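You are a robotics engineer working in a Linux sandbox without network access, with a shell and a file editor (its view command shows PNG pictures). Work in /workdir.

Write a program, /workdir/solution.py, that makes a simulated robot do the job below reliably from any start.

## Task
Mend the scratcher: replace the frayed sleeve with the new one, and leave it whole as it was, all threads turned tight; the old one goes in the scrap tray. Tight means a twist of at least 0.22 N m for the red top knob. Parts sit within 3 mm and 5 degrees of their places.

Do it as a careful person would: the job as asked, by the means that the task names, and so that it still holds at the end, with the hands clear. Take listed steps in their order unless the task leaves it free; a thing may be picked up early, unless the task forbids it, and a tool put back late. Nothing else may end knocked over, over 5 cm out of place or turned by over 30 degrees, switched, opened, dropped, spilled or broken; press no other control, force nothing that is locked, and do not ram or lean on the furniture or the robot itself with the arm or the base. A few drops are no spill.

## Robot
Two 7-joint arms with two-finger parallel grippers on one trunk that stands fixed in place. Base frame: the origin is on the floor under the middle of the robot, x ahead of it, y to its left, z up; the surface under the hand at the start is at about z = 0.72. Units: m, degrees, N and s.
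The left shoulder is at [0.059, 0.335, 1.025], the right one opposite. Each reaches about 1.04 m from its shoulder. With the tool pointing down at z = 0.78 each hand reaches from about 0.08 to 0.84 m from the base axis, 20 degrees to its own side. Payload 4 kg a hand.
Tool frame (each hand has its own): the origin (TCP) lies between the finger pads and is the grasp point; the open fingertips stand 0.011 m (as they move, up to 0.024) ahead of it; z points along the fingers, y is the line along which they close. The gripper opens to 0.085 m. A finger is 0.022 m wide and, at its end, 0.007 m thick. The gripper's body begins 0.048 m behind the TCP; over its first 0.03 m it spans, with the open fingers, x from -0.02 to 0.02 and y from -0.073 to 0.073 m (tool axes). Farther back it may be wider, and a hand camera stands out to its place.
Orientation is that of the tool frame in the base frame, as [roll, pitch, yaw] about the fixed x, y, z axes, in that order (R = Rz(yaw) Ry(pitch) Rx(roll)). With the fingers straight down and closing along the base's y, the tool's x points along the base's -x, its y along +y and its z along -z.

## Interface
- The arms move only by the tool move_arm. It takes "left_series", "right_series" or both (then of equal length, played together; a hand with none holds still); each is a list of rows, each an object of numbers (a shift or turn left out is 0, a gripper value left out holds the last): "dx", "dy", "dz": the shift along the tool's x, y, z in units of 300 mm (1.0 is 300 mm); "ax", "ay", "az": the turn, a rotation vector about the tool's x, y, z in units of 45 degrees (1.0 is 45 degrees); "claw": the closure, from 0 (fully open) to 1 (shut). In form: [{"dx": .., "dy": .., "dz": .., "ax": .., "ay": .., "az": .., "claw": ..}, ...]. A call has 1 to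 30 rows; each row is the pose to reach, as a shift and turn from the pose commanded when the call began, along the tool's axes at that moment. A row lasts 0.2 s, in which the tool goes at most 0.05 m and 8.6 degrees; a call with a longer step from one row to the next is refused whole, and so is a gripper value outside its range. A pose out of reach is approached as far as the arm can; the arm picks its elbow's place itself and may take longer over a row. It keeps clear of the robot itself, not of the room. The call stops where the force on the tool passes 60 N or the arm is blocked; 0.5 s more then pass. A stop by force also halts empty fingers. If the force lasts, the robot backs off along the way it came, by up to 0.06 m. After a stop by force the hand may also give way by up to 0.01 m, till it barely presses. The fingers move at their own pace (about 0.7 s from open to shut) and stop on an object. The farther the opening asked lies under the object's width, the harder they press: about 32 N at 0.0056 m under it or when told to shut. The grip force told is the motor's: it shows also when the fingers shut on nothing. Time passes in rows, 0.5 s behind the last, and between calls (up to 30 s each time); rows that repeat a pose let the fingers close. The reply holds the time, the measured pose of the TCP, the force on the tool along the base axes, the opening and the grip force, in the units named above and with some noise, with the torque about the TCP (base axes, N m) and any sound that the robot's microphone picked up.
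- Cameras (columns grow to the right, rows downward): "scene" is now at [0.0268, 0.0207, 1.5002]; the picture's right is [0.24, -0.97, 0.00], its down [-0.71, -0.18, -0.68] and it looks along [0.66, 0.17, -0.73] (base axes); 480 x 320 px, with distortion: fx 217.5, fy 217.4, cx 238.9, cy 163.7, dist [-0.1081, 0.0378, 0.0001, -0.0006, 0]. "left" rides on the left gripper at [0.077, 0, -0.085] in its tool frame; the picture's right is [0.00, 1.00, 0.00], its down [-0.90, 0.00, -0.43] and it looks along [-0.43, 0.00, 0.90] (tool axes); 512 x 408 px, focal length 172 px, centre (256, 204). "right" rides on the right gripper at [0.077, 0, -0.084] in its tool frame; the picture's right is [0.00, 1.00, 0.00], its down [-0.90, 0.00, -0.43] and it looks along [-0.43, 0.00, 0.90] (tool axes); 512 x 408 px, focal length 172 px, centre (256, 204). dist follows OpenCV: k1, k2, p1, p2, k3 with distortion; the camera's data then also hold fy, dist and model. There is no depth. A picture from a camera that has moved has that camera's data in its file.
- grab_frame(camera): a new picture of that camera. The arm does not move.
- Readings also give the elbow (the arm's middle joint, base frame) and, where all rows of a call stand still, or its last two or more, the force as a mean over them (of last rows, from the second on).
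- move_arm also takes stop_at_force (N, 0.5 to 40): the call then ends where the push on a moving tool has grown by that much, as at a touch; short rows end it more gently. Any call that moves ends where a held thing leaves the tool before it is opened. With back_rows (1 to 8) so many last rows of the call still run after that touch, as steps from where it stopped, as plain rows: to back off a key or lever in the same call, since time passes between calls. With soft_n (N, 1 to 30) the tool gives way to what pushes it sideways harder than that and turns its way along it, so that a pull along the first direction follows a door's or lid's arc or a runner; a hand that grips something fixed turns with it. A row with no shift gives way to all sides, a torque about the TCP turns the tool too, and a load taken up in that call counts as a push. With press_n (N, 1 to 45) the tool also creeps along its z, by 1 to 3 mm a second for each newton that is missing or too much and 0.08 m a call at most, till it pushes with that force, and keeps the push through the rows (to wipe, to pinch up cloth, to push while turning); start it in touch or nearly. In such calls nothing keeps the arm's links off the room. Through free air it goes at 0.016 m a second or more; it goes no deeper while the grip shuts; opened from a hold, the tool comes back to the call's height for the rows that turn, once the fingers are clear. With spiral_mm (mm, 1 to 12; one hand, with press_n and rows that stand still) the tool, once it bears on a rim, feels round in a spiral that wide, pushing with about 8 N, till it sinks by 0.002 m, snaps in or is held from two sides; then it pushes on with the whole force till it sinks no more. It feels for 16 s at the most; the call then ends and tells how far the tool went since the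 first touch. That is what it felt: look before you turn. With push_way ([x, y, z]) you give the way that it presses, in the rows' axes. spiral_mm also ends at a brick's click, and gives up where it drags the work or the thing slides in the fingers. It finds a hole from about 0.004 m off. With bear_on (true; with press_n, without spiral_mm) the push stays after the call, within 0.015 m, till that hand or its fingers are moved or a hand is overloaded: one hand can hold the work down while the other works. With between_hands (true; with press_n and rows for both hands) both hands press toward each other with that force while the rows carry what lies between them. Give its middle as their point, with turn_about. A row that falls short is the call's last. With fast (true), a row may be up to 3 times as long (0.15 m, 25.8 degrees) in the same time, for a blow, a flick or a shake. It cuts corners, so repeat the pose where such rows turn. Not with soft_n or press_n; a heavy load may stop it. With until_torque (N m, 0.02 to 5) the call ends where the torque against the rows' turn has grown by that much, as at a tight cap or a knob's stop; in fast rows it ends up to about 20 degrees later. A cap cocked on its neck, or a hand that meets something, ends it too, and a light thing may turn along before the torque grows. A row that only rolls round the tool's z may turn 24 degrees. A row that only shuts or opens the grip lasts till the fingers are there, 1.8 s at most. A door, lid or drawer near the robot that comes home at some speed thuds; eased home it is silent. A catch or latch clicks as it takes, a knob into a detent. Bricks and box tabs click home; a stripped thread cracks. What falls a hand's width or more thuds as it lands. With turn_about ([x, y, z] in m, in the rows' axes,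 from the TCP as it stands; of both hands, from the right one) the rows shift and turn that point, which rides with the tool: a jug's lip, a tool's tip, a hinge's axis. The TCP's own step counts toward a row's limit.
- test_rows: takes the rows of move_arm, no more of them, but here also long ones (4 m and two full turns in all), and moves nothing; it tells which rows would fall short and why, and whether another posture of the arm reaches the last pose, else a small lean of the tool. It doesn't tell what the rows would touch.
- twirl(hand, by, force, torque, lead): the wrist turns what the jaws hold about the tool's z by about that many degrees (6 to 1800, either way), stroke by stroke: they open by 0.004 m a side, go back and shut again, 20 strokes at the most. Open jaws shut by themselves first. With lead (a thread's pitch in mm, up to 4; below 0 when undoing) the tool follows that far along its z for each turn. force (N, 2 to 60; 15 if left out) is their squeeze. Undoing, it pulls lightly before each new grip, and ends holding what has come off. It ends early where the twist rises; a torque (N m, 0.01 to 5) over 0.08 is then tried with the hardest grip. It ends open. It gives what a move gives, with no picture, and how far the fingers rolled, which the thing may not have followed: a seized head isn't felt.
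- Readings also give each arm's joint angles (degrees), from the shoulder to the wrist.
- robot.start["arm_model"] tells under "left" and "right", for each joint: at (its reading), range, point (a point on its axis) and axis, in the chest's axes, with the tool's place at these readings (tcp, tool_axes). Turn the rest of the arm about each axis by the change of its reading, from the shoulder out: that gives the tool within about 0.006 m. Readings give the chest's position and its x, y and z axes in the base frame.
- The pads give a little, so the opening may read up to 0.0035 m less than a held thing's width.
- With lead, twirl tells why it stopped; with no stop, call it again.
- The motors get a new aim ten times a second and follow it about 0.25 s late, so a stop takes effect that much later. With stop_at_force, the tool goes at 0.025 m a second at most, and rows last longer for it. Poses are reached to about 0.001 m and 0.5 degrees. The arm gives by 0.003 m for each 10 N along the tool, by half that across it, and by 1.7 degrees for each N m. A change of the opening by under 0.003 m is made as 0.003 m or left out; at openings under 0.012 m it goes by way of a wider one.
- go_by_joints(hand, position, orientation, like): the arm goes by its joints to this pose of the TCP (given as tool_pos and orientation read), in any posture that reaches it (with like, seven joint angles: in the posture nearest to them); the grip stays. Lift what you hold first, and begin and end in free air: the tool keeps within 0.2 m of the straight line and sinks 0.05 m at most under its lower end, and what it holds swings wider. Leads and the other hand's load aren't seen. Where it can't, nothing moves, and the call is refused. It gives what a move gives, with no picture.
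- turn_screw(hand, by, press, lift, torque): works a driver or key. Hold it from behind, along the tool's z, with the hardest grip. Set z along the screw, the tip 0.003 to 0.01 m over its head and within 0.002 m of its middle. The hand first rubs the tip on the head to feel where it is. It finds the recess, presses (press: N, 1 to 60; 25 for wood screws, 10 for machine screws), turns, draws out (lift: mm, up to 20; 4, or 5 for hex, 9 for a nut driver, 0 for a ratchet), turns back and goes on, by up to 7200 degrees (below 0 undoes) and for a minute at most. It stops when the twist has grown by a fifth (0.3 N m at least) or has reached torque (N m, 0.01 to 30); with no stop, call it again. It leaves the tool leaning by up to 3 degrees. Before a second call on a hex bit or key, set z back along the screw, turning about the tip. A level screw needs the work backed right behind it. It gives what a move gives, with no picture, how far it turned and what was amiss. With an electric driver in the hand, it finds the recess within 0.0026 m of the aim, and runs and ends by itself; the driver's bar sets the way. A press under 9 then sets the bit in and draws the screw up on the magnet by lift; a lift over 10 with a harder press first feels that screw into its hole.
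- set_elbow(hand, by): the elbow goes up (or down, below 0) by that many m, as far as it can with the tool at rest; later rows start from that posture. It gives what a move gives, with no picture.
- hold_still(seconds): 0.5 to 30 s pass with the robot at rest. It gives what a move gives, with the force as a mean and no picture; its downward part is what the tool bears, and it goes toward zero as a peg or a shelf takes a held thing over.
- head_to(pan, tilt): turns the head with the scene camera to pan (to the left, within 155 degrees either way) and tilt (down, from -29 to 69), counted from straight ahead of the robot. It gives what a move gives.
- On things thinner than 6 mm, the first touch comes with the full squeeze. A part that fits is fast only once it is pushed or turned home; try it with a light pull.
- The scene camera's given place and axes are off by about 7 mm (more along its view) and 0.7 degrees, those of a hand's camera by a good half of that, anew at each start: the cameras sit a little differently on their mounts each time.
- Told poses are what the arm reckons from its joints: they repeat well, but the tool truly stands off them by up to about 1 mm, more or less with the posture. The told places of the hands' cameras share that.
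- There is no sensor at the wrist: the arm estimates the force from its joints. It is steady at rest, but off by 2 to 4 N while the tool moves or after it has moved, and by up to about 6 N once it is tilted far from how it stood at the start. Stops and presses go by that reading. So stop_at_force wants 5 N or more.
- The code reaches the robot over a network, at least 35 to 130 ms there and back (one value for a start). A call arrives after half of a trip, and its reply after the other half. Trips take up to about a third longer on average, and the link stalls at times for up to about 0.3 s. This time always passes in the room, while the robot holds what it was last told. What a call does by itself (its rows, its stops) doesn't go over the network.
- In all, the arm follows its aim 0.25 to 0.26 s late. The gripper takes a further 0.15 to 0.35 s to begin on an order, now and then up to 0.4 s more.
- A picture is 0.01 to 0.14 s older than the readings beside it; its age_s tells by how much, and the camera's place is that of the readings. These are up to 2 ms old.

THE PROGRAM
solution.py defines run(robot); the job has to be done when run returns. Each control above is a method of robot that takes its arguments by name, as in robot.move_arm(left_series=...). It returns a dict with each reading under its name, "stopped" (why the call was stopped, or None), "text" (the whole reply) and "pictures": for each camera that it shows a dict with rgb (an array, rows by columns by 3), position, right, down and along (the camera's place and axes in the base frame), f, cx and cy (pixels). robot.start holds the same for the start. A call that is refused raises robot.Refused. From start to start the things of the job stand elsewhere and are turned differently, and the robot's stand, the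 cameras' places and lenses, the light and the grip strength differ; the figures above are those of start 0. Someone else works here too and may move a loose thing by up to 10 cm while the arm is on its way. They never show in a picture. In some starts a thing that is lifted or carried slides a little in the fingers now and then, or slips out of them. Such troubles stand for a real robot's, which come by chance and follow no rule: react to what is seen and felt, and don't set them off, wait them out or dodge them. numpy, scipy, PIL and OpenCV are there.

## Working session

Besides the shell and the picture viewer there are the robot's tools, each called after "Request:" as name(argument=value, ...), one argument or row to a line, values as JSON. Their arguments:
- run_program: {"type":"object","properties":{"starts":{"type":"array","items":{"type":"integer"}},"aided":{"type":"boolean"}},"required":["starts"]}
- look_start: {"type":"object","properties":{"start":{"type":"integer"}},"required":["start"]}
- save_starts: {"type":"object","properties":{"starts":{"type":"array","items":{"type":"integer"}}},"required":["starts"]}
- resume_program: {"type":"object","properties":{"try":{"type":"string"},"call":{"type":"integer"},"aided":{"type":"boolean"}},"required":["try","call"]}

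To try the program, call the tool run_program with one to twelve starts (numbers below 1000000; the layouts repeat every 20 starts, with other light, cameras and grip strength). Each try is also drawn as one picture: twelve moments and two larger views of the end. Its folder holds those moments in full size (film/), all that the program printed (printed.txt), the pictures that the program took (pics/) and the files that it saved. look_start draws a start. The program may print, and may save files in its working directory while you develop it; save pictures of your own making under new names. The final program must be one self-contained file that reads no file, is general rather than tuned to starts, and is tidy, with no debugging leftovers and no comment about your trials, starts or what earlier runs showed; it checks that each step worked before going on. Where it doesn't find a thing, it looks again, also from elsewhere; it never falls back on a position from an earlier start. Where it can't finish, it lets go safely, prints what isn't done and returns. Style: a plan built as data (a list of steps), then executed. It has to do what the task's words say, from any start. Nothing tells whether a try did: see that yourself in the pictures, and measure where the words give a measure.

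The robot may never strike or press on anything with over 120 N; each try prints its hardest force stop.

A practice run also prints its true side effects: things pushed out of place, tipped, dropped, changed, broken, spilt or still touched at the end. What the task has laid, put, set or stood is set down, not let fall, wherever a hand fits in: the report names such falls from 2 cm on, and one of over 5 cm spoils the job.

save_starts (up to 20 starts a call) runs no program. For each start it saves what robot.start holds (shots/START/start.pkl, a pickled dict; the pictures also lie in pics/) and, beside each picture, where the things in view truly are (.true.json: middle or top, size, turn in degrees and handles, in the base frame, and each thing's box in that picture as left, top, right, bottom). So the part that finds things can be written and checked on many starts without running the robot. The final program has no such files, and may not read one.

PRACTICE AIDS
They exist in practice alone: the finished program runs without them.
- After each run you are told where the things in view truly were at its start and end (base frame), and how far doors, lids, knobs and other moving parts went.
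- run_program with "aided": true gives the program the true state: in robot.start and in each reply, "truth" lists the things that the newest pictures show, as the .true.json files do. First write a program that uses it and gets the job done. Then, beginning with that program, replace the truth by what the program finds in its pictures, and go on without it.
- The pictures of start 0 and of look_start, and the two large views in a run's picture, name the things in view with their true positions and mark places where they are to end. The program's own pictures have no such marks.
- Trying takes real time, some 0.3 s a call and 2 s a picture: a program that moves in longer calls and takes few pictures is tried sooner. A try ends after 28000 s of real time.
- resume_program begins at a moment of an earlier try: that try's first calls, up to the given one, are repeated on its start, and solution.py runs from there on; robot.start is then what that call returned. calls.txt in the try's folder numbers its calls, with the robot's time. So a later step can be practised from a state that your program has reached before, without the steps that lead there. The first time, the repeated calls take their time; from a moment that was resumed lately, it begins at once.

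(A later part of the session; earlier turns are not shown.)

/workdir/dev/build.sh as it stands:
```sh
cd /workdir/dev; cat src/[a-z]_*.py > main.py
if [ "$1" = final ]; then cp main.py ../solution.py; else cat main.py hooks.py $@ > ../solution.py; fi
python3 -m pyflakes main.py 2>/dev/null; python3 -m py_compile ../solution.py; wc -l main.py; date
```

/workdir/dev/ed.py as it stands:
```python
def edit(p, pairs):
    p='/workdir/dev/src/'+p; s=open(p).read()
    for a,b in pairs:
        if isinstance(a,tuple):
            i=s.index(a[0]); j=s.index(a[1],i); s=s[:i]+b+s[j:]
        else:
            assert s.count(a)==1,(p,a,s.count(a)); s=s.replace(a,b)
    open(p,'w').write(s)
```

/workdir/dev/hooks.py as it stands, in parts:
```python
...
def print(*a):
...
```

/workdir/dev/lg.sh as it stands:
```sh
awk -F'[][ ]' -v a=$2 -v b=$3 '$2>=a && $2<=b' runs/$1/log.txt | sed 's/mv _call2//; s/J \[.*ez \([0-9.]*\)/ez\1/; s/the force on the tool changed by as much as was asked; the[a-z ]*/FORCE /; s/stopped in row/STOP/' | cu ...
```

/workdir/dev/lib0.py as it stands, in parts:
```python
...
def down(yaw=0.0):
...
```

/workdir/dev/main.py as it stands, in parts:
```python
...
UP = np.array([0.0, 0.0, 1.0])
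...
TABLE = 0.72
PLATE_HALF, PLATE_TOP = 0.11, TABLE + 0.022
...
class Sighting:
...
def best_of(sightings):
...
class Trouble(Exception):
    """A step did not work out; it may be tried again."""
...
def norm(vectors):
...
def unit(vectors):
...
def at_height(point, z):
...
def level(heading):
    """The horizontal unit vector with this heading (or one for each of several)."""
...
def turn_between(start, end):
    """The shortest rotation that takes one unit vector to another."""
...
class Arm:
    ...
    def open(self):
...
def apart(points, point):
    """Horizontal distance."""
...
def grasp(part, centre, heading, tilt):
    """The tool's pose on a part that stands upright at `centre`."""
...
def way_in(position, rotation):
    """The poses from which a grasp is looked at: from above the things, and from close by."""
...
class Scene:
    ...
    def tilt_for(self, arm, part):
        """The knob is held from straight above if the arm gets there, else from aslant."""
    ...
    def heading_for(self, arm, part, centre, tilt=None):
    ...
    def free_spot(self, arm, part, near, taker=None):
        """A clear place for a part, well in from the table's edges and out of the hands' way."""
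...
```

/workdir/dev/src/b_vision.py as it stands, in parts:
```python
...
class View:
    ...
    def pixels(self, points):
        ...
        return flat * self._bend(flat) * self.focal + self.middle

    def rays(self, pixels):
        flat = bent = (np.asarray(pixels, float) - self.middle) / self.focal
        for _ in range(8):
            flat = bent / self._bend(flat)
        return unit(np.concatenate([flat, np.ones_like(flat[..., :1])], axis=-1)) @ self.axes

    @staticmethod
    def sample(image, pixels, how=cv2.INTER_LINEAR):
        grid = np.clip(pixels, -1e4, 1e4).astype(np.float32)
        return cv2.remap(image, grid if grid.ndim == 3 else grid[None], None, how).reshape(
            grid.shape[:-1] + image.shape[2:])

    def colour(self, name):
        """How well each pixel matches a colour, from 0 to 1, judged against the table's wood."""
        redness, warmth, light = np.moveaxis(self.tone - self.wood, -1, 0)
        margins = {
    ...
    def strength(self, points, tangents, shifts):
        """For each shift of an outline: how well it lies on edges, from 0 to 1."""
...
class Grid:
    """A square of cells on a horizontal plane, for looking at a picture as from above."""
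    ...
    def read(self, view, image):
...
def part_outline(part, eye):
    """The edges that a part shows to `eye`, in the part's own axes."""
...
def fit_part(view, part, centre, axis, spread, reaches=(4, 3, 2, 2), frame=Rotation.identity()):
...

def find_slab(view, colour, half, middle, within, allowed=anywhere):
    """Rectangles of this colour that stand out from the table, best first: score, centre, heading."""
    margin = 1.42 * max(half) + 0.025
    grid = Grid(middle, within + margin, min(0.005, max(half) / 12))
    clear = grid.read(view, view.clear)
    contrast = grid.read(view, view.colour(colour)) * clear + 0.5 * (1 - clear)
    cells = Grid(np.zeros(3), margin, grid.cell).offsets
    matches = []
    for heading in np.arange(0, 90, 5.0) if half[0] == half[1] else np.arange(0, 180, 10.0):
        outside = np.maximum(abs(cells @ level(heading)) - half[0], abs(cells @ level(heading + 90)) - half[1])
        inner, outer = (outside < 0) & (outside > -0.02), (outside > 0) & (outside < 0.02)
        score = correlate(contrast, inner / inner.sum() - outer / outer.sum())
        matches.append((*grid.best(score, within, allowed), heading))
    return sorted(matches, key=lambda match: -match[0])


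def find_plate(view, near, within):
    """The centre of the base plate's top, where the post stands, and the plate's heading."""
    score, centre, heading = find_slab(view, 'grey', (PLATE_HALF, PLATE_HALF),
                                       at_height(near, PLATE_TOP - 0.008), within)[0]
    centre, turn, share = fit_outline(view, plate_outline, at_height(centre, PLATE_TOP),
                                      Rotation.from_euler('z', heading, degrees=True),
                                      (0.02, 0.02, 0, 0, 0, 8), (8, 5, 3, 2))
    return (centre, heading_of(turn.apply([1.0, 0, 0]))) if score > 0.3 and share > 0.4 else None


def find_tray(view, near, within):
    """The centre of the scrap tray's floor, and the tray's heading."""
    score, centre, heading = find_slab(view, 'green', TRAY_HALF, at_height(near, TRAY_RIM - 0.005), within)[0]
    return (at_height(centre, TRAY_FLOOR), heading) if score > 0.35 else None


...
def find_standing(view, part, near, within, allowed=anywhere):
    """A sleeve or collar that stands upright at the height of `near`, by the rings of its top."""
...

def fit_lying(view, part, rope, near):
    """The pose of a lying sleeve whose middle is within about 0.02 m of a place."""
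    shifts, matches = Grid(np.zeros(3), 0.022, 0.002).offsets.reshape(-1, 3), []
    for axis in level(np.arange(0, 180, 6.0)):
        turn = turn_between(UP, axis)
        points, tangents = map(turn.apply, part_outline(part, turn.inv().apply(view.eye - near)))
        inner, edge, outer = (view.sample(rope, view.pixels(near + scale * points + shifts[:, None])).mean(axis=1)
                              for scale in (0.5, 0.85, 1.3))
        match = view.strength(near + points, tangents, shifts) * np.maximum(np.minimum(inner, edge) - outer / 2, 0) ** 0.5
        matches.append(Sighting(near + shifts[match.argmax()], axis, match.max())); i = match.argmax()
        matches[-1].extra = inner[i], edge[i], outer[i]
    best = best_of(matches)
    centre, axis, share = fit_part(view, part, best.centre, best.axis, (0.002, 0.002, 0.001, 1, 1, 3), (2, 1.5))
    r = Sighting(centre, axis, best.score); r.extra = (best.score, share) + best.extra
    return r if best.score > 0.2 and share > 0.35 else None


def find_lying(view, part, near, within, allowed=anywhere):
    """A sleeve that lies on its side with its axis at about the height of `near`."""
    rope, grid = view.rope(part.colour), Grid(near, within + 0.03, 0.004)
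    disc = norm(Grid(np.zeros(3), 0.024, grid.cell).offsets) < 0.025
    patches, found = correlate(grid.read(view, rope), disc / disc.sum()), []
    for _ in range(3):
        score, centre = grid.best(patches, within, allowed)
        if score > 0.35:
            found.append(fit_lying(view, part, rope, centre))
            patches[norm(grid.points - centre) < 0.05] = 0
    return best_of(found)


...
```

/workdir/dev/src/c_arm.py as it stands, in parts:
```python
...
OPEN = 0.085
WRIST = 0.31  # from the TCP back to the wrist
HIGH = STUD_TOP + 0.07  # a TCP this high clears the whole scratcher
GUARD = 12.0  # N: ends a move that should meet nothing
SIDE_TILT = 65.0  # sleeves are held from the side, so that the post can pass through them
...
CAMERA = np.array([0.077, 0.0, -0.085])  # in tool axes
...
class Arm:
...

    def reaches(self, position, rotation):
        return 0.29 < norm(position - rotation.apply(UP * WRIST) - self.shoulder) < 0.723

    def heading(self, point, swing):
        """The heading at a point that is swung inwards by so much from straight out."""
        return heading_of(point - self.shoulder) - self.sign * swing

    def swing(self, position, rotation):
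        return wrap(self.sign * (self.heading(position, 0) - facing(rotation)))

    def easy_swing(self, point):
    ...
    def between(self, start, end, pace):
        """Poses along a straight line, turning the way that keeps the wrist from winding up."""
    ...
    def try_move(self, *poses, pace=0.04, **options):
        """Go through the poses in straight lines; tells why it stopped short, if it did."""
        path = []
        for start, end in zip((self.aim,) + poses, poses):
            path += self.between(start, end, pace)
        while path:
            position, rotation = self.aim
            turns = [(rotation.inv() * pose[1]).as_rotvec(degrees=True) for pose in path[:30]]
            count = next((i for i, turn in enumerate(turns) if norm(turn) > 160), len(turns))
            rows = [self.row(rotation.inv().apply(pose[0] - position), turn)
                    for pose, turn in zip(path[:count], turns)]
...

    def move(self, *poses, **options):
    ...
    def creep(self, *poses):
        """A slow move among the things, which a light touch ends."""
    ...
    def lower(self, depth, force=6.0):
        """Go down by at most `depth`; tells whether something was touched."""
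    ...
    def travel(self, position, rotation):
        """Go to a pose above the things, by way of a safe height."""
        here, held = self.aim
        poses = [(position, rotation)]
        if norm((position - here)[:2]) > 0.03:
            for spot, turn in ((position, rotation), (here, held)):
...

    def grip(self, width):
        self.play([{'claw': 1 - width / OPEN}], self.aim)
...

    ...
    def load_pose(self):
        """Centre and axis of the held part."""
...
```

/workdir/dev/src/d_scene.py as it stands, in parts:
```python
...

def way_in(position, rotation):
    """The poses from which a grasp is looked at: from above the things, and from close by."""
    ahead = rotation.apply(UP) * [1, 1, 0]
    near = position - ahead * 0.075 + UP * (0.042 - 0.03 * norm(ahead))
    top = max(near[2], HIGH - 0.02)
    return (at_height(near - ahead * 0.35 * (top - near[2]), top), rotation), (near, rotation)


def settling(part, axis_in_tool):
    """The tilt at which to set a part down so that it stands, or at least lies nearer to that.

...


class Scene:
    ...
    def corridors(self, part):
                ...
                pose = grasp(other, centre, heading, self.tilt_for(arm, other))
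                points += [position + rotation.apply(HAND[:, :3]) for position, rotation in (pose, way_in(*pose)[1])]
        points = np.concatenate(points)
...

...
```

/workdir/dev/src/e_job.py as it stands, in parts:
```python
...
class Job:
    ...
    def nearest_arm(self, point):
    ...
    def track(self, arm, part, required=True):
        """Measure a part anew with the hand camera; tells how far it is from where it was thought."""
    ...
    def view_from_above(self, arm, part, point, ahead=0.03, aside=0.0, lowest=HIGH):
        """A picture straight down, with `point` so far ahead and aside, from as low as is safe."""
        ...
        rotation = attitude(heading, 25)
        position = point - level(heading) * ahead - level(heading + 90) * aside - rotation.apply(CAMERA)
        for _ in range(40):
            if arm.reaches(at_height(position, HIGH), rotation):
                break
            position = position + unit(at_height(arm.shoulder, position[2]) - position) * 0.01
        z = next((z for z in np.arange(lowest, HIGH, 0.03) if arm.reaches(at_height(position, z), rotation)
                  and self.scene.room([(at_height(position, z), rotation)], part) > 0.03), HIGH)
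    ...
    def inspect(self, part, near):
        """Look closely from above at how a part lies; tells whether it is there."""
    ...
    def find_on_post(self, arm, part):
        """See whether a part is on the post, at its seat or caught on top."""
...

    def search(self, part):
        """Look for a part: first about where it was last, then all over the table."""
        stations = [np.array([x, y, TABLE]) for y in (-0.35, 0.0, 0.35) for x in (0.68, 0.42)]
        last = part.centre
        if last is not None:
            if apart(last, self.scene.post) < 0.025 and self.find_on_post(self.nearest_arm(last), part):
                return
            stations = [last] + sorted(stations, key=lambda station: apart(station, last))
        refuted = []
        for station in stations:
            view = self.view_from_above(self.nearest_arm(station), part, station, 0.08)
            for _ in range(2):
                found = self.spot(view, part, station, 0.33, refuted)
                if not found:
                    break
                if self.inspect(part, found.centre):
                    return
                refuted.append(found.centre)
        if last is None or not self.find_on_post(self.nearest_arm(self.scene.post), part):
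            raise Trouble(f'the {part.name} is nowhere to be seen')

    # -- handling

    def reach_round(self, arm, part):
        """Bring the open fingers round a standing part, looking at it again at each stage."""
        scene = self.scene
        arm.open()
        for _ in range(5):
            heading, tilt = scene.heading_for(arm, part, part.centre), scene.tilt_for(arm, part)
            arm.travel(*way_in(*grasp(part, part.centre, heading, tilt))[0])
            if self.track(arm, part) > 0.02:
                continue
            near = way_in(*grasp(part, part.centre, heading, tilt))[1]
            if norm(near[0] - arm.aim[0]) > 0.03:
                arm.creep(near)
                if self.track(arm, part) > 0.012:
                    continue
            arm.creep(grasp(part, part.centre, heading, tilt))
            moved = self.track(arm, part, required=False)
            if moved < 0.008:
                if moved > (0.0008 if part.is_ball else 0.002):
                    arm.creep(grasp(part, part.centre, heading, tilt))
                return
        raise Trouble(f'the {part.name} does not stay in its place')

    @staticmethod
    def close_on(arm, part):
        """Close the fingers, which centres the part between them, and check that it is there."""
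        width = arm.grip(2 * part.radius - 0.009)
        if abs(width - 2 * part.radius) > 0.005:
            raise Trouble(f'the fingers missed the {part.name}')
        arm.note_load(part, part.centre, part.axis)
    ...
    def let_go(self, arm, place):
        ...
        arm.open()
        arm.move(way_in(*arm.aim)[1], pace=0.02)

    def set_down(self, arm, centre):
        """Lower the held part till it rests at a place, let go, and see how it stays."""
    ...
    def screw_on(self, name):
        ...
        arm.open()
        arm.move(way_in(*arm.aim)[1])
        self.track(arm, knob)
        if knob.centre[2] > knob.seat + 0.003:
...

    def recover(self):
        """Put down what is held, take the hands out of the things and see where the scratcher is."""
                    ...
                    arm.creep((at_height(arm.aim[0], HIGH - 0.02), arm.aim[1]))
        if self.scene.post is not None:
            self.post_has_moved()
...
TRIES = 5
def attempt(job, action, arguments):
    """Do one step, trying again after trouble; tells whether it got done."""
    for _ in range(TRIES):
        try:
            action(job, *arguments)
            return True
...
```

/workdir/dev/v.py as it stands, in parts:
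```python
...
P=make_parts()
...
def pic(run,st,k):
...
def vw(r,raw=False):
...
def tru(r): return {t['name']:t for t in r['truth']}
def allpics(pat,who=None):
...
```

```bash
cd /workdir && cat > dev/ev_both.py <<'E'
exec(open('/workdir/dev/v.py').read())
import sys
from multiprocessing import Pool
N={'new':'new sleeve','blue':'blue sleeve','frayed':'frayed sleeve'}
def one(kr):
    k,r=kr; T=tru(r); out=[]
    if 'scene' in r['pictures']: return out
    v=vw(r)
    for n in N:
        t=T.get(N[n]); part=P[n]; part.place='table'
        if not t: continue
        c=np.array(t['centre']); px=v.pixels(c)
        vis=20<px[0]<492 and 20<px[1]<390 and v.sample(v.clear,px[None])[0]>0.9 and not (px[1]>225 and not 190<px[0]<320) and 0.7<c[2]<0.77
        ob=np.degrees(np.arctan2(norm((c-v.eye)[:2]),v.eye[2]-c[2]))
        if not vis or ob>50: continue
        a=find_standing(v,part,at_height(c,TABLE+0.039),0.05); b=find_lying(v,part,at_height(c,TABLE+0.028),0.05)
        out.append((k,n,t['tilt'],round(ob),round(float(v.eye[2]),2),round(float(a.score),2) if a else 0,round(float(b.score),2) if b else 0))
    return out
with Pool(2) as p: R=sum(p.map(one,list(allpics('022_*','lay_data'))+list(allpics('02[12]_*','view_from_above reach_round'))[::3]),[])
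R=sorted(set(R))
print('lying with standing hit'); [print('  ',x) for x in R if x[2]>80 and x[5]]
S=[x for x in R if x[2]<5]
print('standing',len(S),'with lying hit or weak'); [print('  ',x) for x in S if x[6] or x[5]<0.3]
E
time python3 dev/ev_both.py
```

```text
lying with standing hit
   ('22:10:212', 'frayed', 90, 13, 1.1, 0.22, 0.56)
   ('22:23:196', 'frayed', 90, 9, 1.11, 0.2, 0.47)
standing 44 with lying hit or weak
   ('21:12:107', 'new', 0, 14, 1.1, 0.76, 0.31)
   ('21:1:207', 'blue', 0, 29, 1.07, 0.92, 0.32)
   ('21:1:36', 'new', 0, 26, 1.1, 0.67, 0.26)
   ('21:4:194', 'blue', 0, 40, 0.89, 0.64, 0.29)
   ('21:5:164', 'blue', 0, 44, 1.08, 0.94, 0.39)
   ('21:5:205', 'blue', 0, 28, 1.08, 0.88, 0.39)
   ('21:5:35', 'new', 0, 19, 1.11, 0.75, 0.24)
   ('21:6:170', 'blue', 0, 45, 1.1, 0.88, 0.36)
   ('21:6:43', 'new', 0, 27, 1.1, 0.71, 0.23)
   ('21:7:41', 'new', 0, 29, 1.11, 0.74, 0.2)
   ('21:8:171', 'frayed', 0, 48, 1.08, 0.72, 0.46)
   ('22:10:105', 'new', 0, 41, 0.89, 0.82, 0.22)
   ('22:10:88', 'new', 0, 28, 1.08, 0.66, 0.21)
   ('22:10:99', 'new', 0, 13, 1.1, 0.79, 0.3)
   ('22:11:40', 'new', 0, 50, 1.06, 0.77, 0.22)
   ('22:13:107', 'new', 0, 28, 1.08, 0.77, 0.22)
   ('22:13:134', 'blue', 0, 13, 1.1, 0.89, 0.31)
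   ('22:13:140', 'blue', 0, 40, 0.89, 0.89, 0.35)
   ('22:23:92', 'new', 0, 28, 1.08, 0.71, 0.27)
real	2m14.576s
user	4m11.854s
sys	0m1.321s
```

```bash
cd /workdir && grep -h 'find_standing wooden' runs/021_*/log.txt | grep -v NONE | awk '{print $(NF-4)}' | sort -n | head -20 | tr '\n' ' '; echo; grep -h '##  ' runs/022_*/log.txt | cut -c1-150 | head -70; sh dev/lg.sh 022_start10 80 125 200
```

```text
0.22 0.23 0.24 0.31 0.31 0.33 0.34 0.34 0.35 0.35 0.36 0.36 0.37 0.37 0.38 0.38 0.39 0.39 0.39 0.40 
[94 237s] ##   the new sleeve slipped out of the right hand
[114 289s] ##   the right arm did not get there: the pose is out of reach
[115 291s] ##   the right arm did not get there: the pose is out of reach
[116 292s] ##   the right arm did not get there: the pose is out of reach
[117 294s] ##   the right arm did not get there: the pose is out of reach
[118 296s] ##   the right arm did not get there: the pose is out of reach
[119 297s] ##   the right arm did not get there: the pose is out of reach
[120 299s] ##   the right arm did not get there: the pose is out of reach
[121 300s] ##   the right arm did not get there: the pose is out of reach
[125 307s] ##   the new sleeve is not where it was
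[137 338s] ##   the new sleeve is not where it was
[147 343s] ##   the right arm did not get there: the pose is out of reach
[148 344s] ##   the right arm did not get there: the pose is out of reach
[149 346s] ##   the right arm did not get there: the pose is out of reach
[150 348s] ##   the right arm did not get there: the pose is out of reach
[151 349s] ##   the right arm did not get there: the pose is out of reach
[152 350s] ##   the right arm did not get there: the pose is out of reach
[152 350s] ##   no hand gets at the frayed sleeve
[153 351s] ##   the right arm did not get there: the pose is out of reach
[154 352s] ##   the right arm did not get there: the pose is out of reach
[155 354s] ##   the right arm did not get there: the pose is out of reach
[156 355s] ##   the right arm did not get there: the pose is out of reach
[158 356s] ##   no hand gets at the frayed sleeve
[159 356s] ##   no hand gets at the frayed sleeve
[160 356s] ##   no hand gets at the frayed sleeve
[162 358s] ##   the right arm did not get there: the pose is out of reach
[98 222s] ##   the new sleeve slipped out of the right hand
[129 292s] ##   the blue sleeve slipped out of the right hand
[94 229s] ##   the right arm did not get there: stopped in row 19 (right hand): the force on the tool changed by as much as was asked; the commanded p
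[152 357s] ##   the frayed sleeve slipped out of the left hand
[171 403s] ##   the left arm did not get there: the pose is out of reach
[172 405s] ##   the left arm did not get there: the pose is out of reach
[173 406s] ##   the left arm did not get there: the pose is out of reach
[174 408s] ##   the left arm did not get there: the pose is out of reach
[175 409s] ##   the left arm did not get there: the pose is out of reach
[176 410s] ##   the left arm did not get there: the pose is out of reach
[176 410s] ##   no hand gets at the frayed sleeve
[177 412s] ##   the left arm did not get there: the pose is out of reach
[178 413s] ##   the left arm did not get there: the pose is out of reach
[179 414s] ##   the left arm did not get there: the pose is out of reach
[180 415s] ##   the left arm did not get there: the pose is out of reach
[182 416s] ##   no hand gets at the frayed sleeve
[183 416s] ##   no hand gets at the frayed sleeve
[185 418s] ##   the left arm did not get there: the pose is out of reach
[112 266s] ##   the right arm did not get there: the pose is out of reach
[113 267s] ##   the right arm did not get there: the pose is out of reach
[116 270s] ##   the right arm did not get there: the pose is out of reach
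[149 351s] ##   the right arm did not get there: the pose is out of reach
[150 353s] ##   the right arm did not get there: the pose is out of reach
[151 354s] ##   the right arm did not get there: the pose is out of reach
[152 356s] ##   the right arm did not get there: the pose is out of reach
[153 357s] ##   the right arm did not get there: the pose is out of reach
[154 358s] ##   the right arm did not get there: the pose is out of reach
[154 358s] ##   no hand gets at the frayed sleeve
[155 360s] ##   the right arm did not get there: the pose is out of reach
[156 361s] ##   the right arm did not get there: the pose is out of reach
[157 362s] ##   the right arm did not get there: the pose is out of reach
[158 363s] ##   the right arm did not get there: the pose is out of reach
[160 364s] ##   no hand gets at the frayed sleeve
[161 364s] ##   no hand gets at the frayed sleeve
[162 364s] ##   no hand gets at the frayed sleeve
[164 366s] ##   the right arm did not get there: the pose is out of reach
[113 278s] ##   the right arm did not get there: the pose is out of reach
[114 279s] ##   the right arm did not get there: the pose is out of reach
[108 251s] ##   the right arm did not get there: the pose is out of reach
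[109 252s] ##   the right arm did not get there: the pose is out of reach
[110 253s] ##   the right arm did not get there: the pose is out of reach
[111 254s] ##   the right arm did not get there: the pose is out of reach
[127 292s] ##   the right arm did not get there: the pose is out of reach
[128 294s] ##   the right arm did not get there: the pose is out of reach
[80 204s]  mv let_go l 3 [0.58, -0.0701, 0.786] F [-0.4, -1.5, -2.5] Tz -0.08 w 0.0852 0.0 ez1.15  
[81 204s]  see find_ball red knob (1.4 0.6 -0.6) 1.00 lean 0/0 h 0
[85 210s]  mv travel l 20 [0.4534, 0.4209, 1.0788] F [0.6, 1.1, -1.1] Tz -0.1 w 0.0852 0.0 ez1.3  
[87 220s]  mv travel r 9 [0.6306, -0.236, 0.9751] F [0.0, -1.5, 3.3] Tz 0.14 w 0.0852 0.0 ez1.35  
[88 220s]  see find_standing new sleeve (-0.8 -1.4 0.0) 0.66 lean 0/0 h 0
[89 228s]  mv reach_round r 20 [0.6598, -0.187, 0.7888] F [0.2, -1.7, 5.4] Tz 0.23 w 0.0852 0.0 ez1.22  
[90 228s]  see find_standing new sleeve (-0.9 -0.5 0.4) 0.82 lean 0/0 h 0
[91 232s]  mv reach_round r 8 [0.6937, -0.127, 0.7747] F [-0.3, -2.7, 7.6] Tz 0.26 w 0.0852 0.1 ez1.2  
[92 232s]  see find_standing new sleeve (-0.7 -0.6 0.5) 0.75 lean 0/0 h 0
[93 235s]  mv grip r 1 [0.6938, -0.1273, 0.7751] F [-0.7, -3.0, 9.8] Tz 0.24 w 0.0553 37.7 ez1.2  
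[93 235s]  spot new sleeve right [0.44 0.39 0.76] 0.0s
[94 237s]  mv carry r 30 [0.6455, -0.0297, 0.8217] F [1.1, -2.7, 3.6] Tz 0.29 w 0.0473 0.0 ez1.24 STOP 7 (right hand): the held thing left the tool; the commanded pose is now the  load err (-39.5 57.3
[94 237s] ##   the new sleeve slipped out of the right hand
[95 238s]  mv grip r 1 [0.6456, -0.0296, 0.8216] F [1.0, -2.3, 3.2] Tz 0.25 w 0.0852 0.1 ez1.24  
[96 245s]  mv recover r 16 [0.6454, -0.0295, 0.9744] F [0.7, -3.0, 3.5] Tz 0.29 w 0.0852 0.1 ez1.34  
[97 245s]  see plate head (-4.8 -6.8) 
[98 247s]  mv travel r 8 [0.606, -0.1372, 0.9946] F [1.9, -0.1, 1.9] Tz 0.17 w 0.0852 0.0 ez1.39  
[99 247s]  see find_standing new sleeve (0.0 -0.1 -0.0) 0.79 lean 0/0 h 0
[99 247s]  see find_lying new sleeve (13.6 322.6 -9.5) 0.57 lean 91/0 h 171
[99 247s]  see find_standing new sleeve NONE
[99 247s]  see find_lying new sleeve (10.9 304.7 11.3) 0.48 lean 91/0 h 171
[100 250s]  mv travel r 7 [0.6559, -0.144, 0.86] F [0.2, -0.7, 5.3] Tz 0.09 w 0.0852 0.2 ez1.33  
[101 250s]  see find_standing new sleeve (-0.2 0.3 -0.2) 0.86 lean 0/0 h 0
[101 250s]  see find_lying new sleeve NONE
[102 254s]  mv travel r 11 [0.6265, -0.1996, 0.9739] F [-0.3, -1.8, 4.4] Tz 0.19 w 0.0852 0.1 ez1.35  
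[103 254s]  see find_standing new sleeve (-0.5 -1.4 -0.2) 0.79 lean 0/0 h 0
[104 263s]  mv reach_round r 20 [0.6531, -0.1484, 0.7883] F [2.0, -2.3, 4.7] Tz 0.51 w 0.0852 0.0 ez1.22  
[105 263s]  see find_standing new sleeve (-0.3 -0.5 0.2) 0.81 lean 0/0 h 0
[106 267s]  mv reach_round r 8 [0.6849, -0.0884, 0.7738] F [0.6, -1.8, 3.9] Tz 0.27 w 0.0852 0.1 ez1.2  
[107 267s]  see find_standing new sleeve (-0.3 -0.8 0.5) 0.79 lean 0/0 h 0
[108 269s]  mv grip r 1 [0.685, -0.0886, 0.7736] F [1.5, -1.1, 3.5] Tz 0.29 w 0.0544 37.1 ez1.2  
[108 269s]  spot new sleeve right [0.5  0.33 0.76] 0.0s
[109 276s]  mv carry r 30 [0.5285, 0.2627, 0.8885] F [1.2, -1.9, 3.0] Tz 0.27 w 0.0544 36.6 ez1.25   load err (-0.5 -1.6 0.5) tilt 0 est 0.4
[110 278s]  mv carry r 6 [0.4996, 0.3288, 0.8199] F [2.4, -1.6, 2.3] Tz 0.28 w 0.0544 36.8 ez1.19   load err (0.5 -1.6 -0.2) tilt 0 est 0.3
[111 282s]  mv lay r 13 [0.504, 0.3369, 0.8231] F [-0.3, -0.9, 0.1] Tz 0.0 w 0.0544 36.6 ez1.09   load err (0.2 0.0 1.8) tilt 51 est 51.0
[112 285s]  mv lower r 16 [0.5035, 0.3373, 0.7763] F [1.2, -2.6, 3.3] Tz 0.2 w 0.0544 36.6 ez1.08 STOP 12 (right hand): FORCE (-0.2 -0.6 1.0) tilt 51 est 51.1
[113 286s]  mv grip r 1 [0.5034, 0.3373, 0.7763] F [1.0, -2.4, 3.0] Tz 0.19 w 0.0852 0.0 ez1.08  
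[114 289s]  mv lay r 3 [0.5024, 0.3354, 0.8532] F [0.3, -2.0, 0.2] Tz 0.04 w 0.0852 0.1 ez1.1  
[114 289s] ##   the right arm did not get there: the pose is out of reach
[115 291s]  mv recover r 13 [0.5014, 0.3333, 0.8813] F [1.7, -2.0, 1.8] Tz 0.07 w 0.0852 0.0 ez1.12  
[115 291s] ##   the right arm did not get there: the pose is out of reach
[116 292s]  mv recover r 10 [0.5002, 0.3318, 0.8991] F [0.9, -2.9, 2.8] Tz 0.05 w 0.0852 0.0 ez1.13  
[116 292s] ##   the right arm did not get there: the pose is out of reach
[117 294s]  mv recover r 8 [0.4989, 0.3298, 0.9175] F [1.0, -0.3, 2.6] Tz 0.02 w 0.0852 0.1 ez1.14  
[117 294s] ##   the right arm did not get there: the pose is out of reach
[118 296s]  mv recover r 6 [0.4977, 0.3279, 0.9356] F [1.9, -1.8, 1.4] Tz 0.08 w 0.0852 0.1 ez1.15  
[118 296s] ##   the right arm did not get there: the pose is out of reach
[119 297s]  mv recover r 4 [0.4975, 0.3266, 0.9457] F [0.6, -3.3, 1.4] Tz 0.08 w 0.0852 0.1 ez1.15  
[119 297s] ##   the right arm did not get there: the pose is out of reach
[120 299s]  mv travel r 16 [0.4955, 0.3256, 0.9562] F [1.1, -2.8, 1.0] Tz 0.09 w 0.0852 0.0 ez1.16  
[120 299s] ##   the right arm did not get there: the pose is out of reach
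[121 300s]  mv recover r 2 [0.4951, 0.3239, 0.9656] F [-0.1, -2.7, 1.4] Tz -0.03 w 0.0852 0.0 ez1.16  
[121 300s] ##   the right arm did not get there: the pose is out of reach
[122 301s]  mv recover r 1 [0.4947, 0.3228, 0.9742] F [-0.5, -1.6, 3.8] Tz -0.02 w 0.0852 0.0 ez1.17  
[123 301s]  see plate head (-7.6 -11.0) 
[124 307s]  mv travel r 16 [0.6292, -0.1986, 0.9742] F [1.0, -2.9, 5.5] Tz 0.42 w 0.0852 0.0 ez1.29  
[125 307s]  see find_standing new sleeve NONE
[125 307s]  see find_standing new sleeve NONE
[125 307s] ##   the new sleeve is not where it was
```

```bash
cd /workdir && sh dev/lg.sh 022_start14 86 106 260; echo; sh dev/lg.sh 022_start6 105 122 200; echo; sh dev/lg.sh 022_start23 136 150 200
```

```text
[86 208s]  see find_ball red knob (-0.7 -0.4 -0.9) 1.00 lean 0/0 h 0
[90 212s]  mv travel l 13 [0.4476, 0.4176, 1.0803] F [-0.1, 0.3, 0.4] Tz 0.15 w 0.0852 0.1 ez1.31  
[92 221s]  mv travel r 9 [0.567, -0.3076, 0.9745] F [0.6, -2.9, 0.7] Tz 0.06 w 0.0852 0.0 ez1.36  
[93 221s]  see find_standing new sleeve (1.0 1.0 -0.0) 0.81 lean 0/0 h 0
[94 229s]  mv reach_round r 20 [0.5949, -0.2616, 0.8125] F [-0.1, -3.6, 2.4] Tz -0.15 w 0.0852 0.2 ez1.25 STOP 19 (right hand): FORCE 
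[94 229s] ##   the right arm did not get there: STOP 19 (right hand): FORCE 's line, as far along as the tool got
[95 236s]  mv recover r 17 [0.5931, -0.2616, 0.9727] F [0.6, -2.4, -1.3] Tz -0.23 w 0.0852 0.1 ez1.36  
[96 236s]  see plate head (-4.7 -9.7) 
[97 238s]  mv travel r 4 [0.5667, -0.3071, 0.9732] F [-0.3, -1.7, -0.1] Tz -0.21 w 0.0852 0.0 ez1.36  
[98 238s]  see find_standing new sleeve NONE
[98 238s]  see find_standing new sleeve (0.7 1.5 -0.0) 0.70 lean 0/0 h 0
[99 239s]  mv travel r 5 [0.4925, -0.3388, 0.9736] F [-0.4, -0.7, -0.1] Tz -0.08 w 0.0852 0.1 ez1.36  
[100 239s]  see find_standing new sleeve (1.1 1.3 -0.1) 0.76 lean 0/0 h 0
[101 248s]  mv reach_round r 20 [0.5121, -0.2844, 0.7882] F [-0.5, -1.4, 1.7] Tz -0.22 w 0.0852 0.0 ez1.23  
[102 248s]  see find_standing new sleeve (1.1 0.8 -0.2) 0.69 lean 0/0 h 0
[103 252s]  mv reach_round r 7 [0.534, -0.2199, 0.7736] F [-1.2, -2.5, 0.3] Tz -0.19 w 0.0852 0.1 ez1.22  
[104 252s]  see find_standing new sleeve (1.5 1.3 -0.4) 0.59 lean 0/0 h 0
[105 254s]  mv grip r 1 [0.534, -0.2202, 0.7738] F [-1.4, -2.3, -0.7] Tz -0.34 w 0.0548 25.1 ez1.22  
[105 254s]  spot new sleeve right [ 0.58 -0.15  0.76] 0.0s
[106 255s]  mv carry r 6 [0.579, -0.1511, 0.8202] F [-0.6, -2.5, -0.9] Tz -0.16 w 0.0548 25.1 ez1.25   load err (1.3 0.8 0.0) tilt 0 est 0.2

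[105 240s]  mv recover r 9 [0.7531, -0.0427, 0.9069] F [0.4, 1.5, -0.3] Tz -0.06 w 0.0852 0.1 ez1.14  
[105 240s] ##   the right arm did not get there: the pose is out of reach
[106 242s]  mv recover r 7 [0.7508, -0.0432, 0.9251] F [0.5, 1.6, -0.1] Tz 0.03 w 0.0852 0.0 ez1.15  
[106 242s] ##   the right arm did not get there: the pose is out of reach
[107 243s]  mv recover r 5 [0.75, -0.0441, 0.9344] F [-0.4, 0.9, 0.0] Tz -0.1 w 0.0852 0.1 ez1.15  
[107 243s] ##   the right arm did not get there: the pose is out of reach
[108 244s]  mv travel r 12 [0.7485, -0.045, 0.945] F [-0.4, 1.6, 0.6] Tz -0.16 w 0.0852 0.1 ez1.16  
[108 244s] ##   the right arm did not get there: the pose is out of reach
[109 245s]  mv recover r 3 [0.747, -0.0449, 0.954] F [0.6, -0.5, -0.5] Tz -0.19 w 0.0852 0.0 ez1.16  
[109 245s] ##   the right arm did not get there: the pose is out of reach
[110 247s]  mv recover r 3 [0.7454, -0.0454, 0.9675] F [0.3, 2.3, -0.6] Tz -0.11 w 0.0852 0.1 ez1.17  
[111 247s]  see plate head (-11.4 5.3) 
[112 250s]  mv travel r 10 [0.6984, -0.0965, 0.9741] F [-0.7, 1.4, -1.5] Tz -0.16 w 0.0852 0.0 ez1.27  
[113 250s]  see find_standing new sleeve NONE
[113 250s]  see find_standing new sleeve NONE
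[113 250s] ##   the new sleeve is not where it was
[114 250s]  see plate head (-11.4 5.4) 
[115 252s]  mv travel r 5 [0.7051, -0.0848, 0.9938] F [0.0, 1.4, 0.0] Tz -0.11 w 0.0852 0.0 ez1.26  
[116 252s]  see find_standing new sleeve NONE
[116 252s]  see find_lying new sleeve (0.8 -1.6 0.2) 0.85 lean 89/90 h 72
[116 252s]  see find_standing new sleeve NONE
[116 252s]  see find_lying new sleeve NONE
[117 255s]  mv travel r 4 [0.7255, -0.1001, 0.8595] F [1.8, 2.8, -0.9] Tz -0.02 w 0.0852 0.0 ez1.2  
[118 255s]  see find_standing new sleeve NONE
[118 255s]  see find_lying new sleeve (-3.0 0.9 0.1) 0.59 lean 86/90 h 69
[119 259s]  mv travel r 29 [0.7331, -0.0832, 0.993] F [1.2, 1.4, -0.6] Tz -0.13 w 0.0852 0.1 ez1.19  
[119 259s] ##   the right arm did not get there: the pose is out of reach
[120 259s]  see plate head (-11.4 5.4) 
[121 260s]  mv travel r 20 [0.7323, -0.0837, 0.9886] F [-0.7, -0.2, 1.1] Tz 0.02 w 0.0852 0.0 ez1.18  
[121 260s] ##   the right arm did not get there: the pose is out of reach
[122 260s]  see plate head (-11.3 5.3) 

[136 304s]  mv recover r 2 [0.7082, -0.0248, 0.9645] F [-0.9, -0.3, 0.6] Tz -0.05 w 0.0853 0.0 ez1.17  
[136 304s] ##   the right arm did not get there: the pose is out of reach
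[137 305s]  mv recover r 1 [0.7064, -0.0255, 0.9731] F [-1.2, 0.8, 1.2] Tz -0.08 w 0.0853 0.1 ez1.17  
[138 305s]  see plate head (-5.8 2.1) 
[139 306s]  mv travel r 7 [0.7064, -0.0256, 0.9726] F [-1.2, 0.6, 1.1] Tz -0.07 w 0.0853 0.0 ez1.17  
[139 306s] ##   the right arm did not get there: the pose is out of reach
[140 306s]  see plate head (-6.2 2.3) 
[141 309s]  mv travel r 7 [0.5519, -0.1028, 0.9744] F [-1.1, 0.4, 2.3] Tz 0.22 w 0.0853 0.1 ez1.26  
[142 310s]  mv right_up r 3 [0.5527, -0.1027, 0.9486] F [-2.4, 2.0, 0.4] Tz 0.34 w 0.0853 0.0 ez1.25  
[143 310s]  see find_standing blue sleeve NONE
[143 310s]  see find_standing blue sleeve NONE
[143 310s] ##   the blue sleeve is not where it was
[144 312s]  mv recover r 3 [0.5527, -0.1019, 0.974] F [-2.6, 0.9, -0.3] Tz 0.03 w 0.0853 0.1 ez1.26  
[145 312s]  see plate head (-6.2 2.8) 
[146 316s]  mv travel r 14 [0.5245, -0.2114, 0.9741] F [0.2, 0.8, -2.2] Tz -0.11 w 0.0853 0.0 ez1.05  
[147 316s]  see find_standing wooden collar (-0.3 0.7 0.0) 0.41 lean 0/0 h 0
[148 322s]  mv reach_round r 13 [0.5335, -0.1762, 0.8554] F [2.0, 1.9, -2.5] Tz 0.03 w 0.0853 0.1 ez0.98  
[149 322s]  see find_standing wooden collar (-0.3 0.7 -0.0) 0.42 lean 0/0 h 0
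[150 325s]  mv reach_round r 7 [0.5502, -0.1105, 0.8407] F [1.2, 1.7, -1.8] Tz -0.09 w 0.0853 0.0 ez1.0  
```

```bash
cd /workdir && cat > /tmp/a.py <<'E'
exec(open('/workdir/dev/v.py').read())
for k in (93,96,98,100): print(k,tru(pic(22,14,k)).get('new sleeve'))
E
python3 /tmp/a.py | cut -c1-200; sed -n 90,97p runs/022_start14/calls.txt | cut -c1-300; python3 dev/show.py 3 1 22:14:93 22:14:96 22:14:98
```

```text
93 {'name': 'new sleeve', 'centre': [0.631, -0.199, 0.759], 'size': [0.056, 0.056, 0.078], 'yaw': -71.0, 'tilt': 0, 'foot_top_z': [0.72, 0.798]}
96 {'name': 'new sleeve', 'centre': [0.534, -0.221, 0.759], 'size': [0.056, 0.056, 0.078], 'yaw': -68.0, 'tilt': 0, 'foot_top_z': [0.72, 0.798]}
98 {'name': 'new sleeve', 'centre': [0.534, -0.221, 0.759], 'size': [0.056, 0.056, 0.078], 'yaw': -68.0, 'tilt': 0, 'foot_top_z': [0.72, 0.798]}
100 {'name': 'new sleeve', 'centre': [0.534, -0.221, 0.759], 'size': [0.056, 0.056, 0.078], 'yaw': -68.0, 'tilt': 0, 'foot_top_z': [0.72, 0.798]}
90 211.5 s move_arm
91 218.2 s go_by_joints
92 220.6 s move_arm
93 220.7 s grab_frame
94 228.8 s move_arm
95 235.9 s move_arm
96 236.0 s grab_frame
97 237.5 s move_arm
```

View /workdir/pics/a.png

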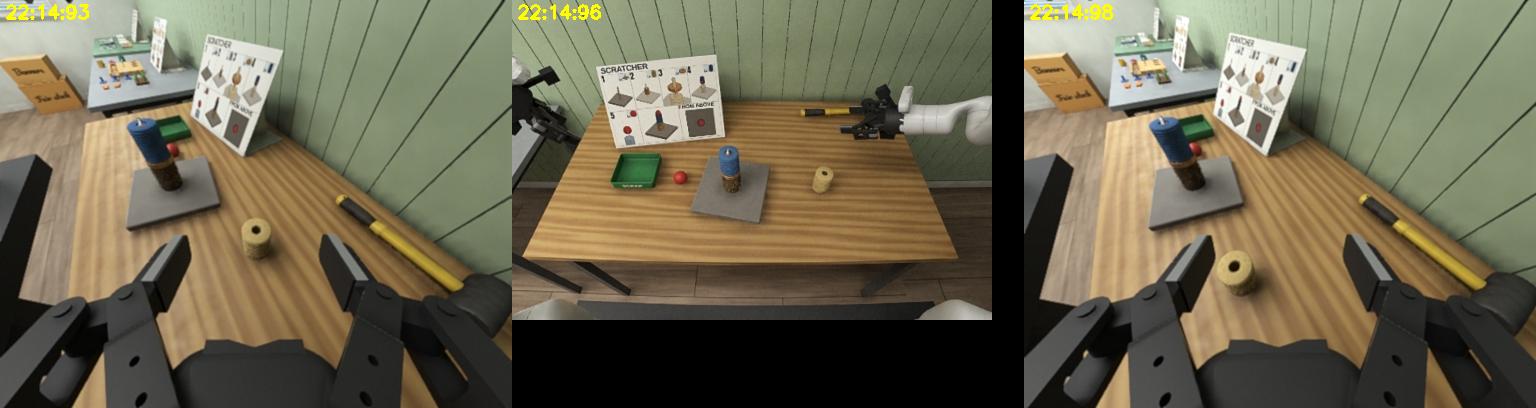

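```bash
cd /workdir && python3 - <<'E'
exec(open('dev/ed.py').read())
edit('b_vision.py',[
(("def fit_lying(","def find_lying"), '''def fit_lying(view, part, rope, near):
    """The pose of a lying sleeve whose middle is within about 0.02 m of a place."""
    shifts, matches = Grid(np.zeros(3), 0.022, 0.002).offsets.reshape(-1, 3), []
    for axis in level(np.arange(0, 180, 6.0)):
        turn = turn_between(UP, axis)
        points, tangents = map(turn.apply, part_outline(part, turn.inv().apply(view.eye - near)))
        inner, edge, outer = (view.sample(rope, view.pixels(near + scale * points + shifts[:, None])).mean(axis=1)
                              for scale in (0.5, 0.85, 1.3))
        filled = np.maximum(np.minimum(inner, edge) - outer / 2, 0)
        match = view.strength(near + points, tangents, shifts) * np.sqrt(filled)
        matches.append(Sighting(near + shifts[match.argmax()], axis, match.max()))
    best = best_of(matches)
    centre, axis, share = fit_part(view, part, best.centre, best.axis, (0.002, 0.002, 0.001, 1, 1, 3), (2, 1.5))
    return Sighting(centre, axis, best.score) if best.score > 0.3 and share > 0.35 else None


'''),
('''def find_slab(view, colour, half, middle, within, allowed=anywhere):
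    """Rectangles of this colour that stand out from the table, best first: score, centre, heading."""''',
'''def find_slab(view, colour, half, middle, within):
    """The rectangle of this colour that stands out most from the table: score, centre and heading."""'''),
("grid.best(score, within, allowed), heading))\n    return sorted(matches, key=lambda match: -match[0])","grid.best(score, within), heading))\n    return max(matches, key=lambda match: match[0])"),
("at_height(near, PLATE_TOP - 0.008), within)[0]","at_height(near, PLATE_TOP - 0.008), within)"),
("TRAY_RIM - 0.005), within)[0]","TRAY_RIM - 0.005), within)"),
("grid = Grid(middle, within + margin, min(0.005, max(half) / 12))","grid = Grid(middle, within + margin, 0.005)"),
])
edit('c_arm.py',[
("WRIST = 0.31  # from the TCP back to the wrist\n","WRIST = 0.31  # from the TCP back to the wrist\nREACH = np.array([0.29, 0.723])  # how near to the shoulder and how far from it the wrist can be\n"),
(("    def reaches(self","    def heading(self"),'''    def reaches(self, position, rotation):
        return REACH[0] < norm(position - rotation.apply(UP * WRIST) - self.shoulder) < REACH[1]

    def reachable(self, position, rotation):
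        """The pose, shifted horizontally by as much as it takes to come within reach."""
        wrist = position - rotation.apply(UP * WRIST) - self.shoulder
        limits = np.sqrt(np.maximum((REACH + [0.001, -0.001]) ** 2 - wrist[2] ** 2, 0))
        return position + unit(at_height(wrist, 0)) * (np.clip(norm(wrist[:2]), *limits) - norm(wrist[:2])), rotation

'''),
("""            path += self.between(start, end, pace)
""","""            path += self.between(start, end, pace)
        path[:-1] = [self.reachable(*pose) for pose in path[:-1]]
"""),
(("        poses = [(position, rotation)]\n        if norm((position - here)","    def grip(self"),'''        lifted = [self.reachable(at_height(spot, max(spot[2], HIGH)), turn)
                  for spot, turn in ((here, held), (position, rotation))]
        self.move(*lifted * bool(norm((position - here)[:2]) > 0.03), (position, rotation))

'''),
])
edit('e_job.py',[
(("        position = point - level(heading) * ahead","        z = next((z for z in np.arange(lowest"),'''        position = point - level(heading) * ahead - level(heading + 90) * aside - rotation.apply(CAMERA)
        position = arm.reachable(at_height(position, HIGH), rotation)[0]
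'''),
(("    def search(self, part):","    # -- handling"),'''    def search(self, part):
        """Look for a part: about where it was last, then over the whole table, at last from low down."""
        scene, last = self.scene, part.centre
        if last is not None and apart(last, scene.post) < 0.025 and self.find_on_post(self.nearest_arm(last), part):
            return
        refuted = []
        for xs, ys, lowest in (((0.68, 0.42), (-0.35, 0.0, 0.35), HIGH),
                               ((0.78, 0.58, 0.38), (-0.5, -0.25, 0.0, 0.25, 0.5), TABLE + 0.18)):
            stations = [np.array([x, y, TABLE]) for y in ys for x in xs]
            if last is not None:
                stations = sorted([last] + stations, key=lambda station: apart(station, last))
            for station in stations:
                view = self.view_from_above(self.nearest_arm(station), part, station, 0.08, lowest=lowest)
                for _ in range(2):
                    found = self.spot(view, part, station, 0.33, refuted)
                    if not found:
                        break
                    if self.inspect(part, found.centre):
                        return
                    refuted.append(found.centre)
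            if last is not None and self.find_on_post(self.nearest_arm(scene.post), part):
                return
        raise Trouble(f'the {part.name} is nowhere to be seen')

'''),
(("        for _ in range(5):\n            heading, tilt = scene.heading_for(arm, part, part.centre)","    @staticmethod\n    def close_on"),'''        for _ in range(5):
            heading, tilt = scene.heading_for(arm, part, part.centre), scene.tilt_for(arm, part)

            def stages():
                far, near = way_in(*grasp(part, part.centre, heading, tilt))
                share = min(1.0, 0.07 / max(norm(far[0] - near[0]), 1e-6))
                return far, (near[0] + share * (far[0] - near[0]), near[1]), near

            arm.travel(*stages()[0])
            moved = self.track(arm, part) / 2
            for stage in (1, 2):
                if moved < 0.012 and norm(stages()[stage][0] - arm.aim[0]) > 0.03:
                    arm.creep(stages()[stage])
                    moved = self.track(arm, part)
            if moved < 0.012:
                arm.creep(grasp(part, part.centre, heading, tilt))
                moved = self.track(arm, part, required=False)
            if moved < 0.008:
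                if moved > (0.0008 if part.is_ball else 0.002):
                    arm.creep(grasp(part, part.centre, heading, tilt))
                return
        raise Trouble(f'the {part.name} does not stay in its place')

'''),
(("    def recover(self):","        if self.scene.post is not None:"),'''    def recover(self, in_place):
        """Put down what is held, take the hands out of the things and see where the scratcher is.

        A held part is taken to a free place, or else lowered where it is.
        """
        for arm in self.arms.values():
            if arm.load and in_place:
                arm.lower(arm.aim[0][2] - TABLE)
                self.let_go(arm, 'unknown')
            elif arm.load:
                self.set_down(arm, self.scene.free_spot(arm, arm.load, arm.load_pose()[0]))
            if not arm.resting:
                arm.open()
                if arm.aim[0][2] < HIGH - 0.025:
                    arm.creep(arm.reachable(at_height(arm.aim[0], HIGH - 0.02), arm.aim[1]))
'''),
("""        for _ in range(TRIES):
            try:
                job.recover()""","""        for count in range(TRIES):
            try:
                job.recover(in_place=count > 2)"""),
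])
E
grep -n "def track" -A16 dev/src/e_job.py | head -20
```

```text
73:    def track(self, arm, part, required=True):
74-        """Measure a part anew with the hand camera; tells how far it is from where it was thought."""
75-        view, before, scene = arm.look(), part.centre, self.scene
76-        found = self.sight(view, part, before, 0.012)
77-        if not found or found.score < 0.3:
78-            plate = part.place == 'post' and find_plate(view, scene.post, 0.12)
79-            near, within = (at_height(plate[0], before[2]), 0.012) if plate else (before, 0.12)
80-            found = best_of([found, self.sight(view, part, near, within)]) if plate or part.place != 'post' else found
81-        if found:
82-            part.centre, part.axis = found.centre, found.axis * np.sign(found.axis @ part.axis)
83-            if part.place == 'post':
84-                scene.move_post(found.centre)
85-        elif required:
86-            part.place = 'unknown'
87-            raise Trouble(f'the {part.name} is not where it was')
88-        return norm(part.centre - before)
89-
--
91:    def track_load(arm):
92-        """Measure how the part sits in the fingers; tells whether that could be seen."""
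```

```bash
cd /workdir && python3 - <<'E'
exec(open('dev/ed.py').read())
edit('e_job.py',[
(("        for _ in range(5):\n            heading, tilt = scene.heading_for(arm, part, part.centre)","        raise Trouble(f'the {part.name} does not stay"),'''        for _ in range(5):
            heading, tilt = scene.heading_for(arm, part, part.centre), scene.tilt_for(arm, part)
            for stage, slack in enumerate((0.02, 0.012, 0.012, 0.008)):
                end = grasp(part, part.centre, heading, tilt)
                pose = (*way_in(*end), end)[stage]
                if stage == 0:
                    arm.travel(*pose)
                elif norm(pose[0] - arm.aim[0]) > 0.025:
                    arm.creep(pose)
                moved = self.track(arm, part, required=pose is not end)
                if moved > slack:
                    break
            else:
                if moved > (0.0008 if part.is_ball else 0.002):
                    arm.creep(grasp(part, part.centre, heading, tilt))
                return
'''),
("        arm.move(way_in(*arm.aim)[1], pace=0.02)","        arm.move(arm.reachable(*way_in(*arm.aim)[-1]), pace=0.02)"),
("        arm.move(way_in(*arm.aim)[1])\n","        arm.move(way_in(*arm.aim)[-1])\n"),
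])
edit('d_scene.py',[
(("def way_in(","def settling"),'''def way_in(position, rotation):
    """The poses from which a grasp is looked at: from high up, from just over the part, and from close by."""
    ahead = rotation.apply(UP) * [1, 1, 0]
    near = position - ahead * 0.075 + UP * (0.042 - 0.03 * norm(ahead))
    top = max(HIGH - 0.02 - near[2], 0)
    return [(near + (UP - 0.35 * ahead) * rise, rotation) for rise in (top, min(top, 0.07), 0)]


'''),
("way_in(*pose)[1])]","way_in(*pose)[-1])]"),
])
E
grep -n "way_in" dev/src/*; sh dev/build.sh
```

```text
dev/src/d_scene.py:24:def way_in(position, rotation):
dev/src/d_scene.py:144:            poses = [pose, *way_in(*pose), (at_height(pose[0], HIGH - 0.02), pose[1])]
dev/src/d_scene.py:207:                points += [position + rotation.apply(HAND[:, :3]) for position, rotation in (pose, way_in(*pose)[-1])]
dev/src/e_job.py:214:                pose = (*way_in(*end), end)[stage]
dev/src/e_job.py:273:        arm.move(arm.reachable(*way_in(*arm.aim)[-1]), pace=0.02)
dev/src/e_job.py:580:        arm.move(way_in(*arm.aim)[-1])
1697 main.py
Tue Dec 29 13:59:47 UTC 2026
```

```bash
cd /workdir && python3 - <<'E'
exec(open('dev/ed.py').read())
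edit('e_job.py',[
("""                    arm.creep(pose)
                moved""","""                    arm.creep(pose)
                else:
                    continue
                moved"""),
])
E
sh dev/build.sh
```

```text
1699 main.py
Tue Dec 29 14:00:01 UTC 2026
```

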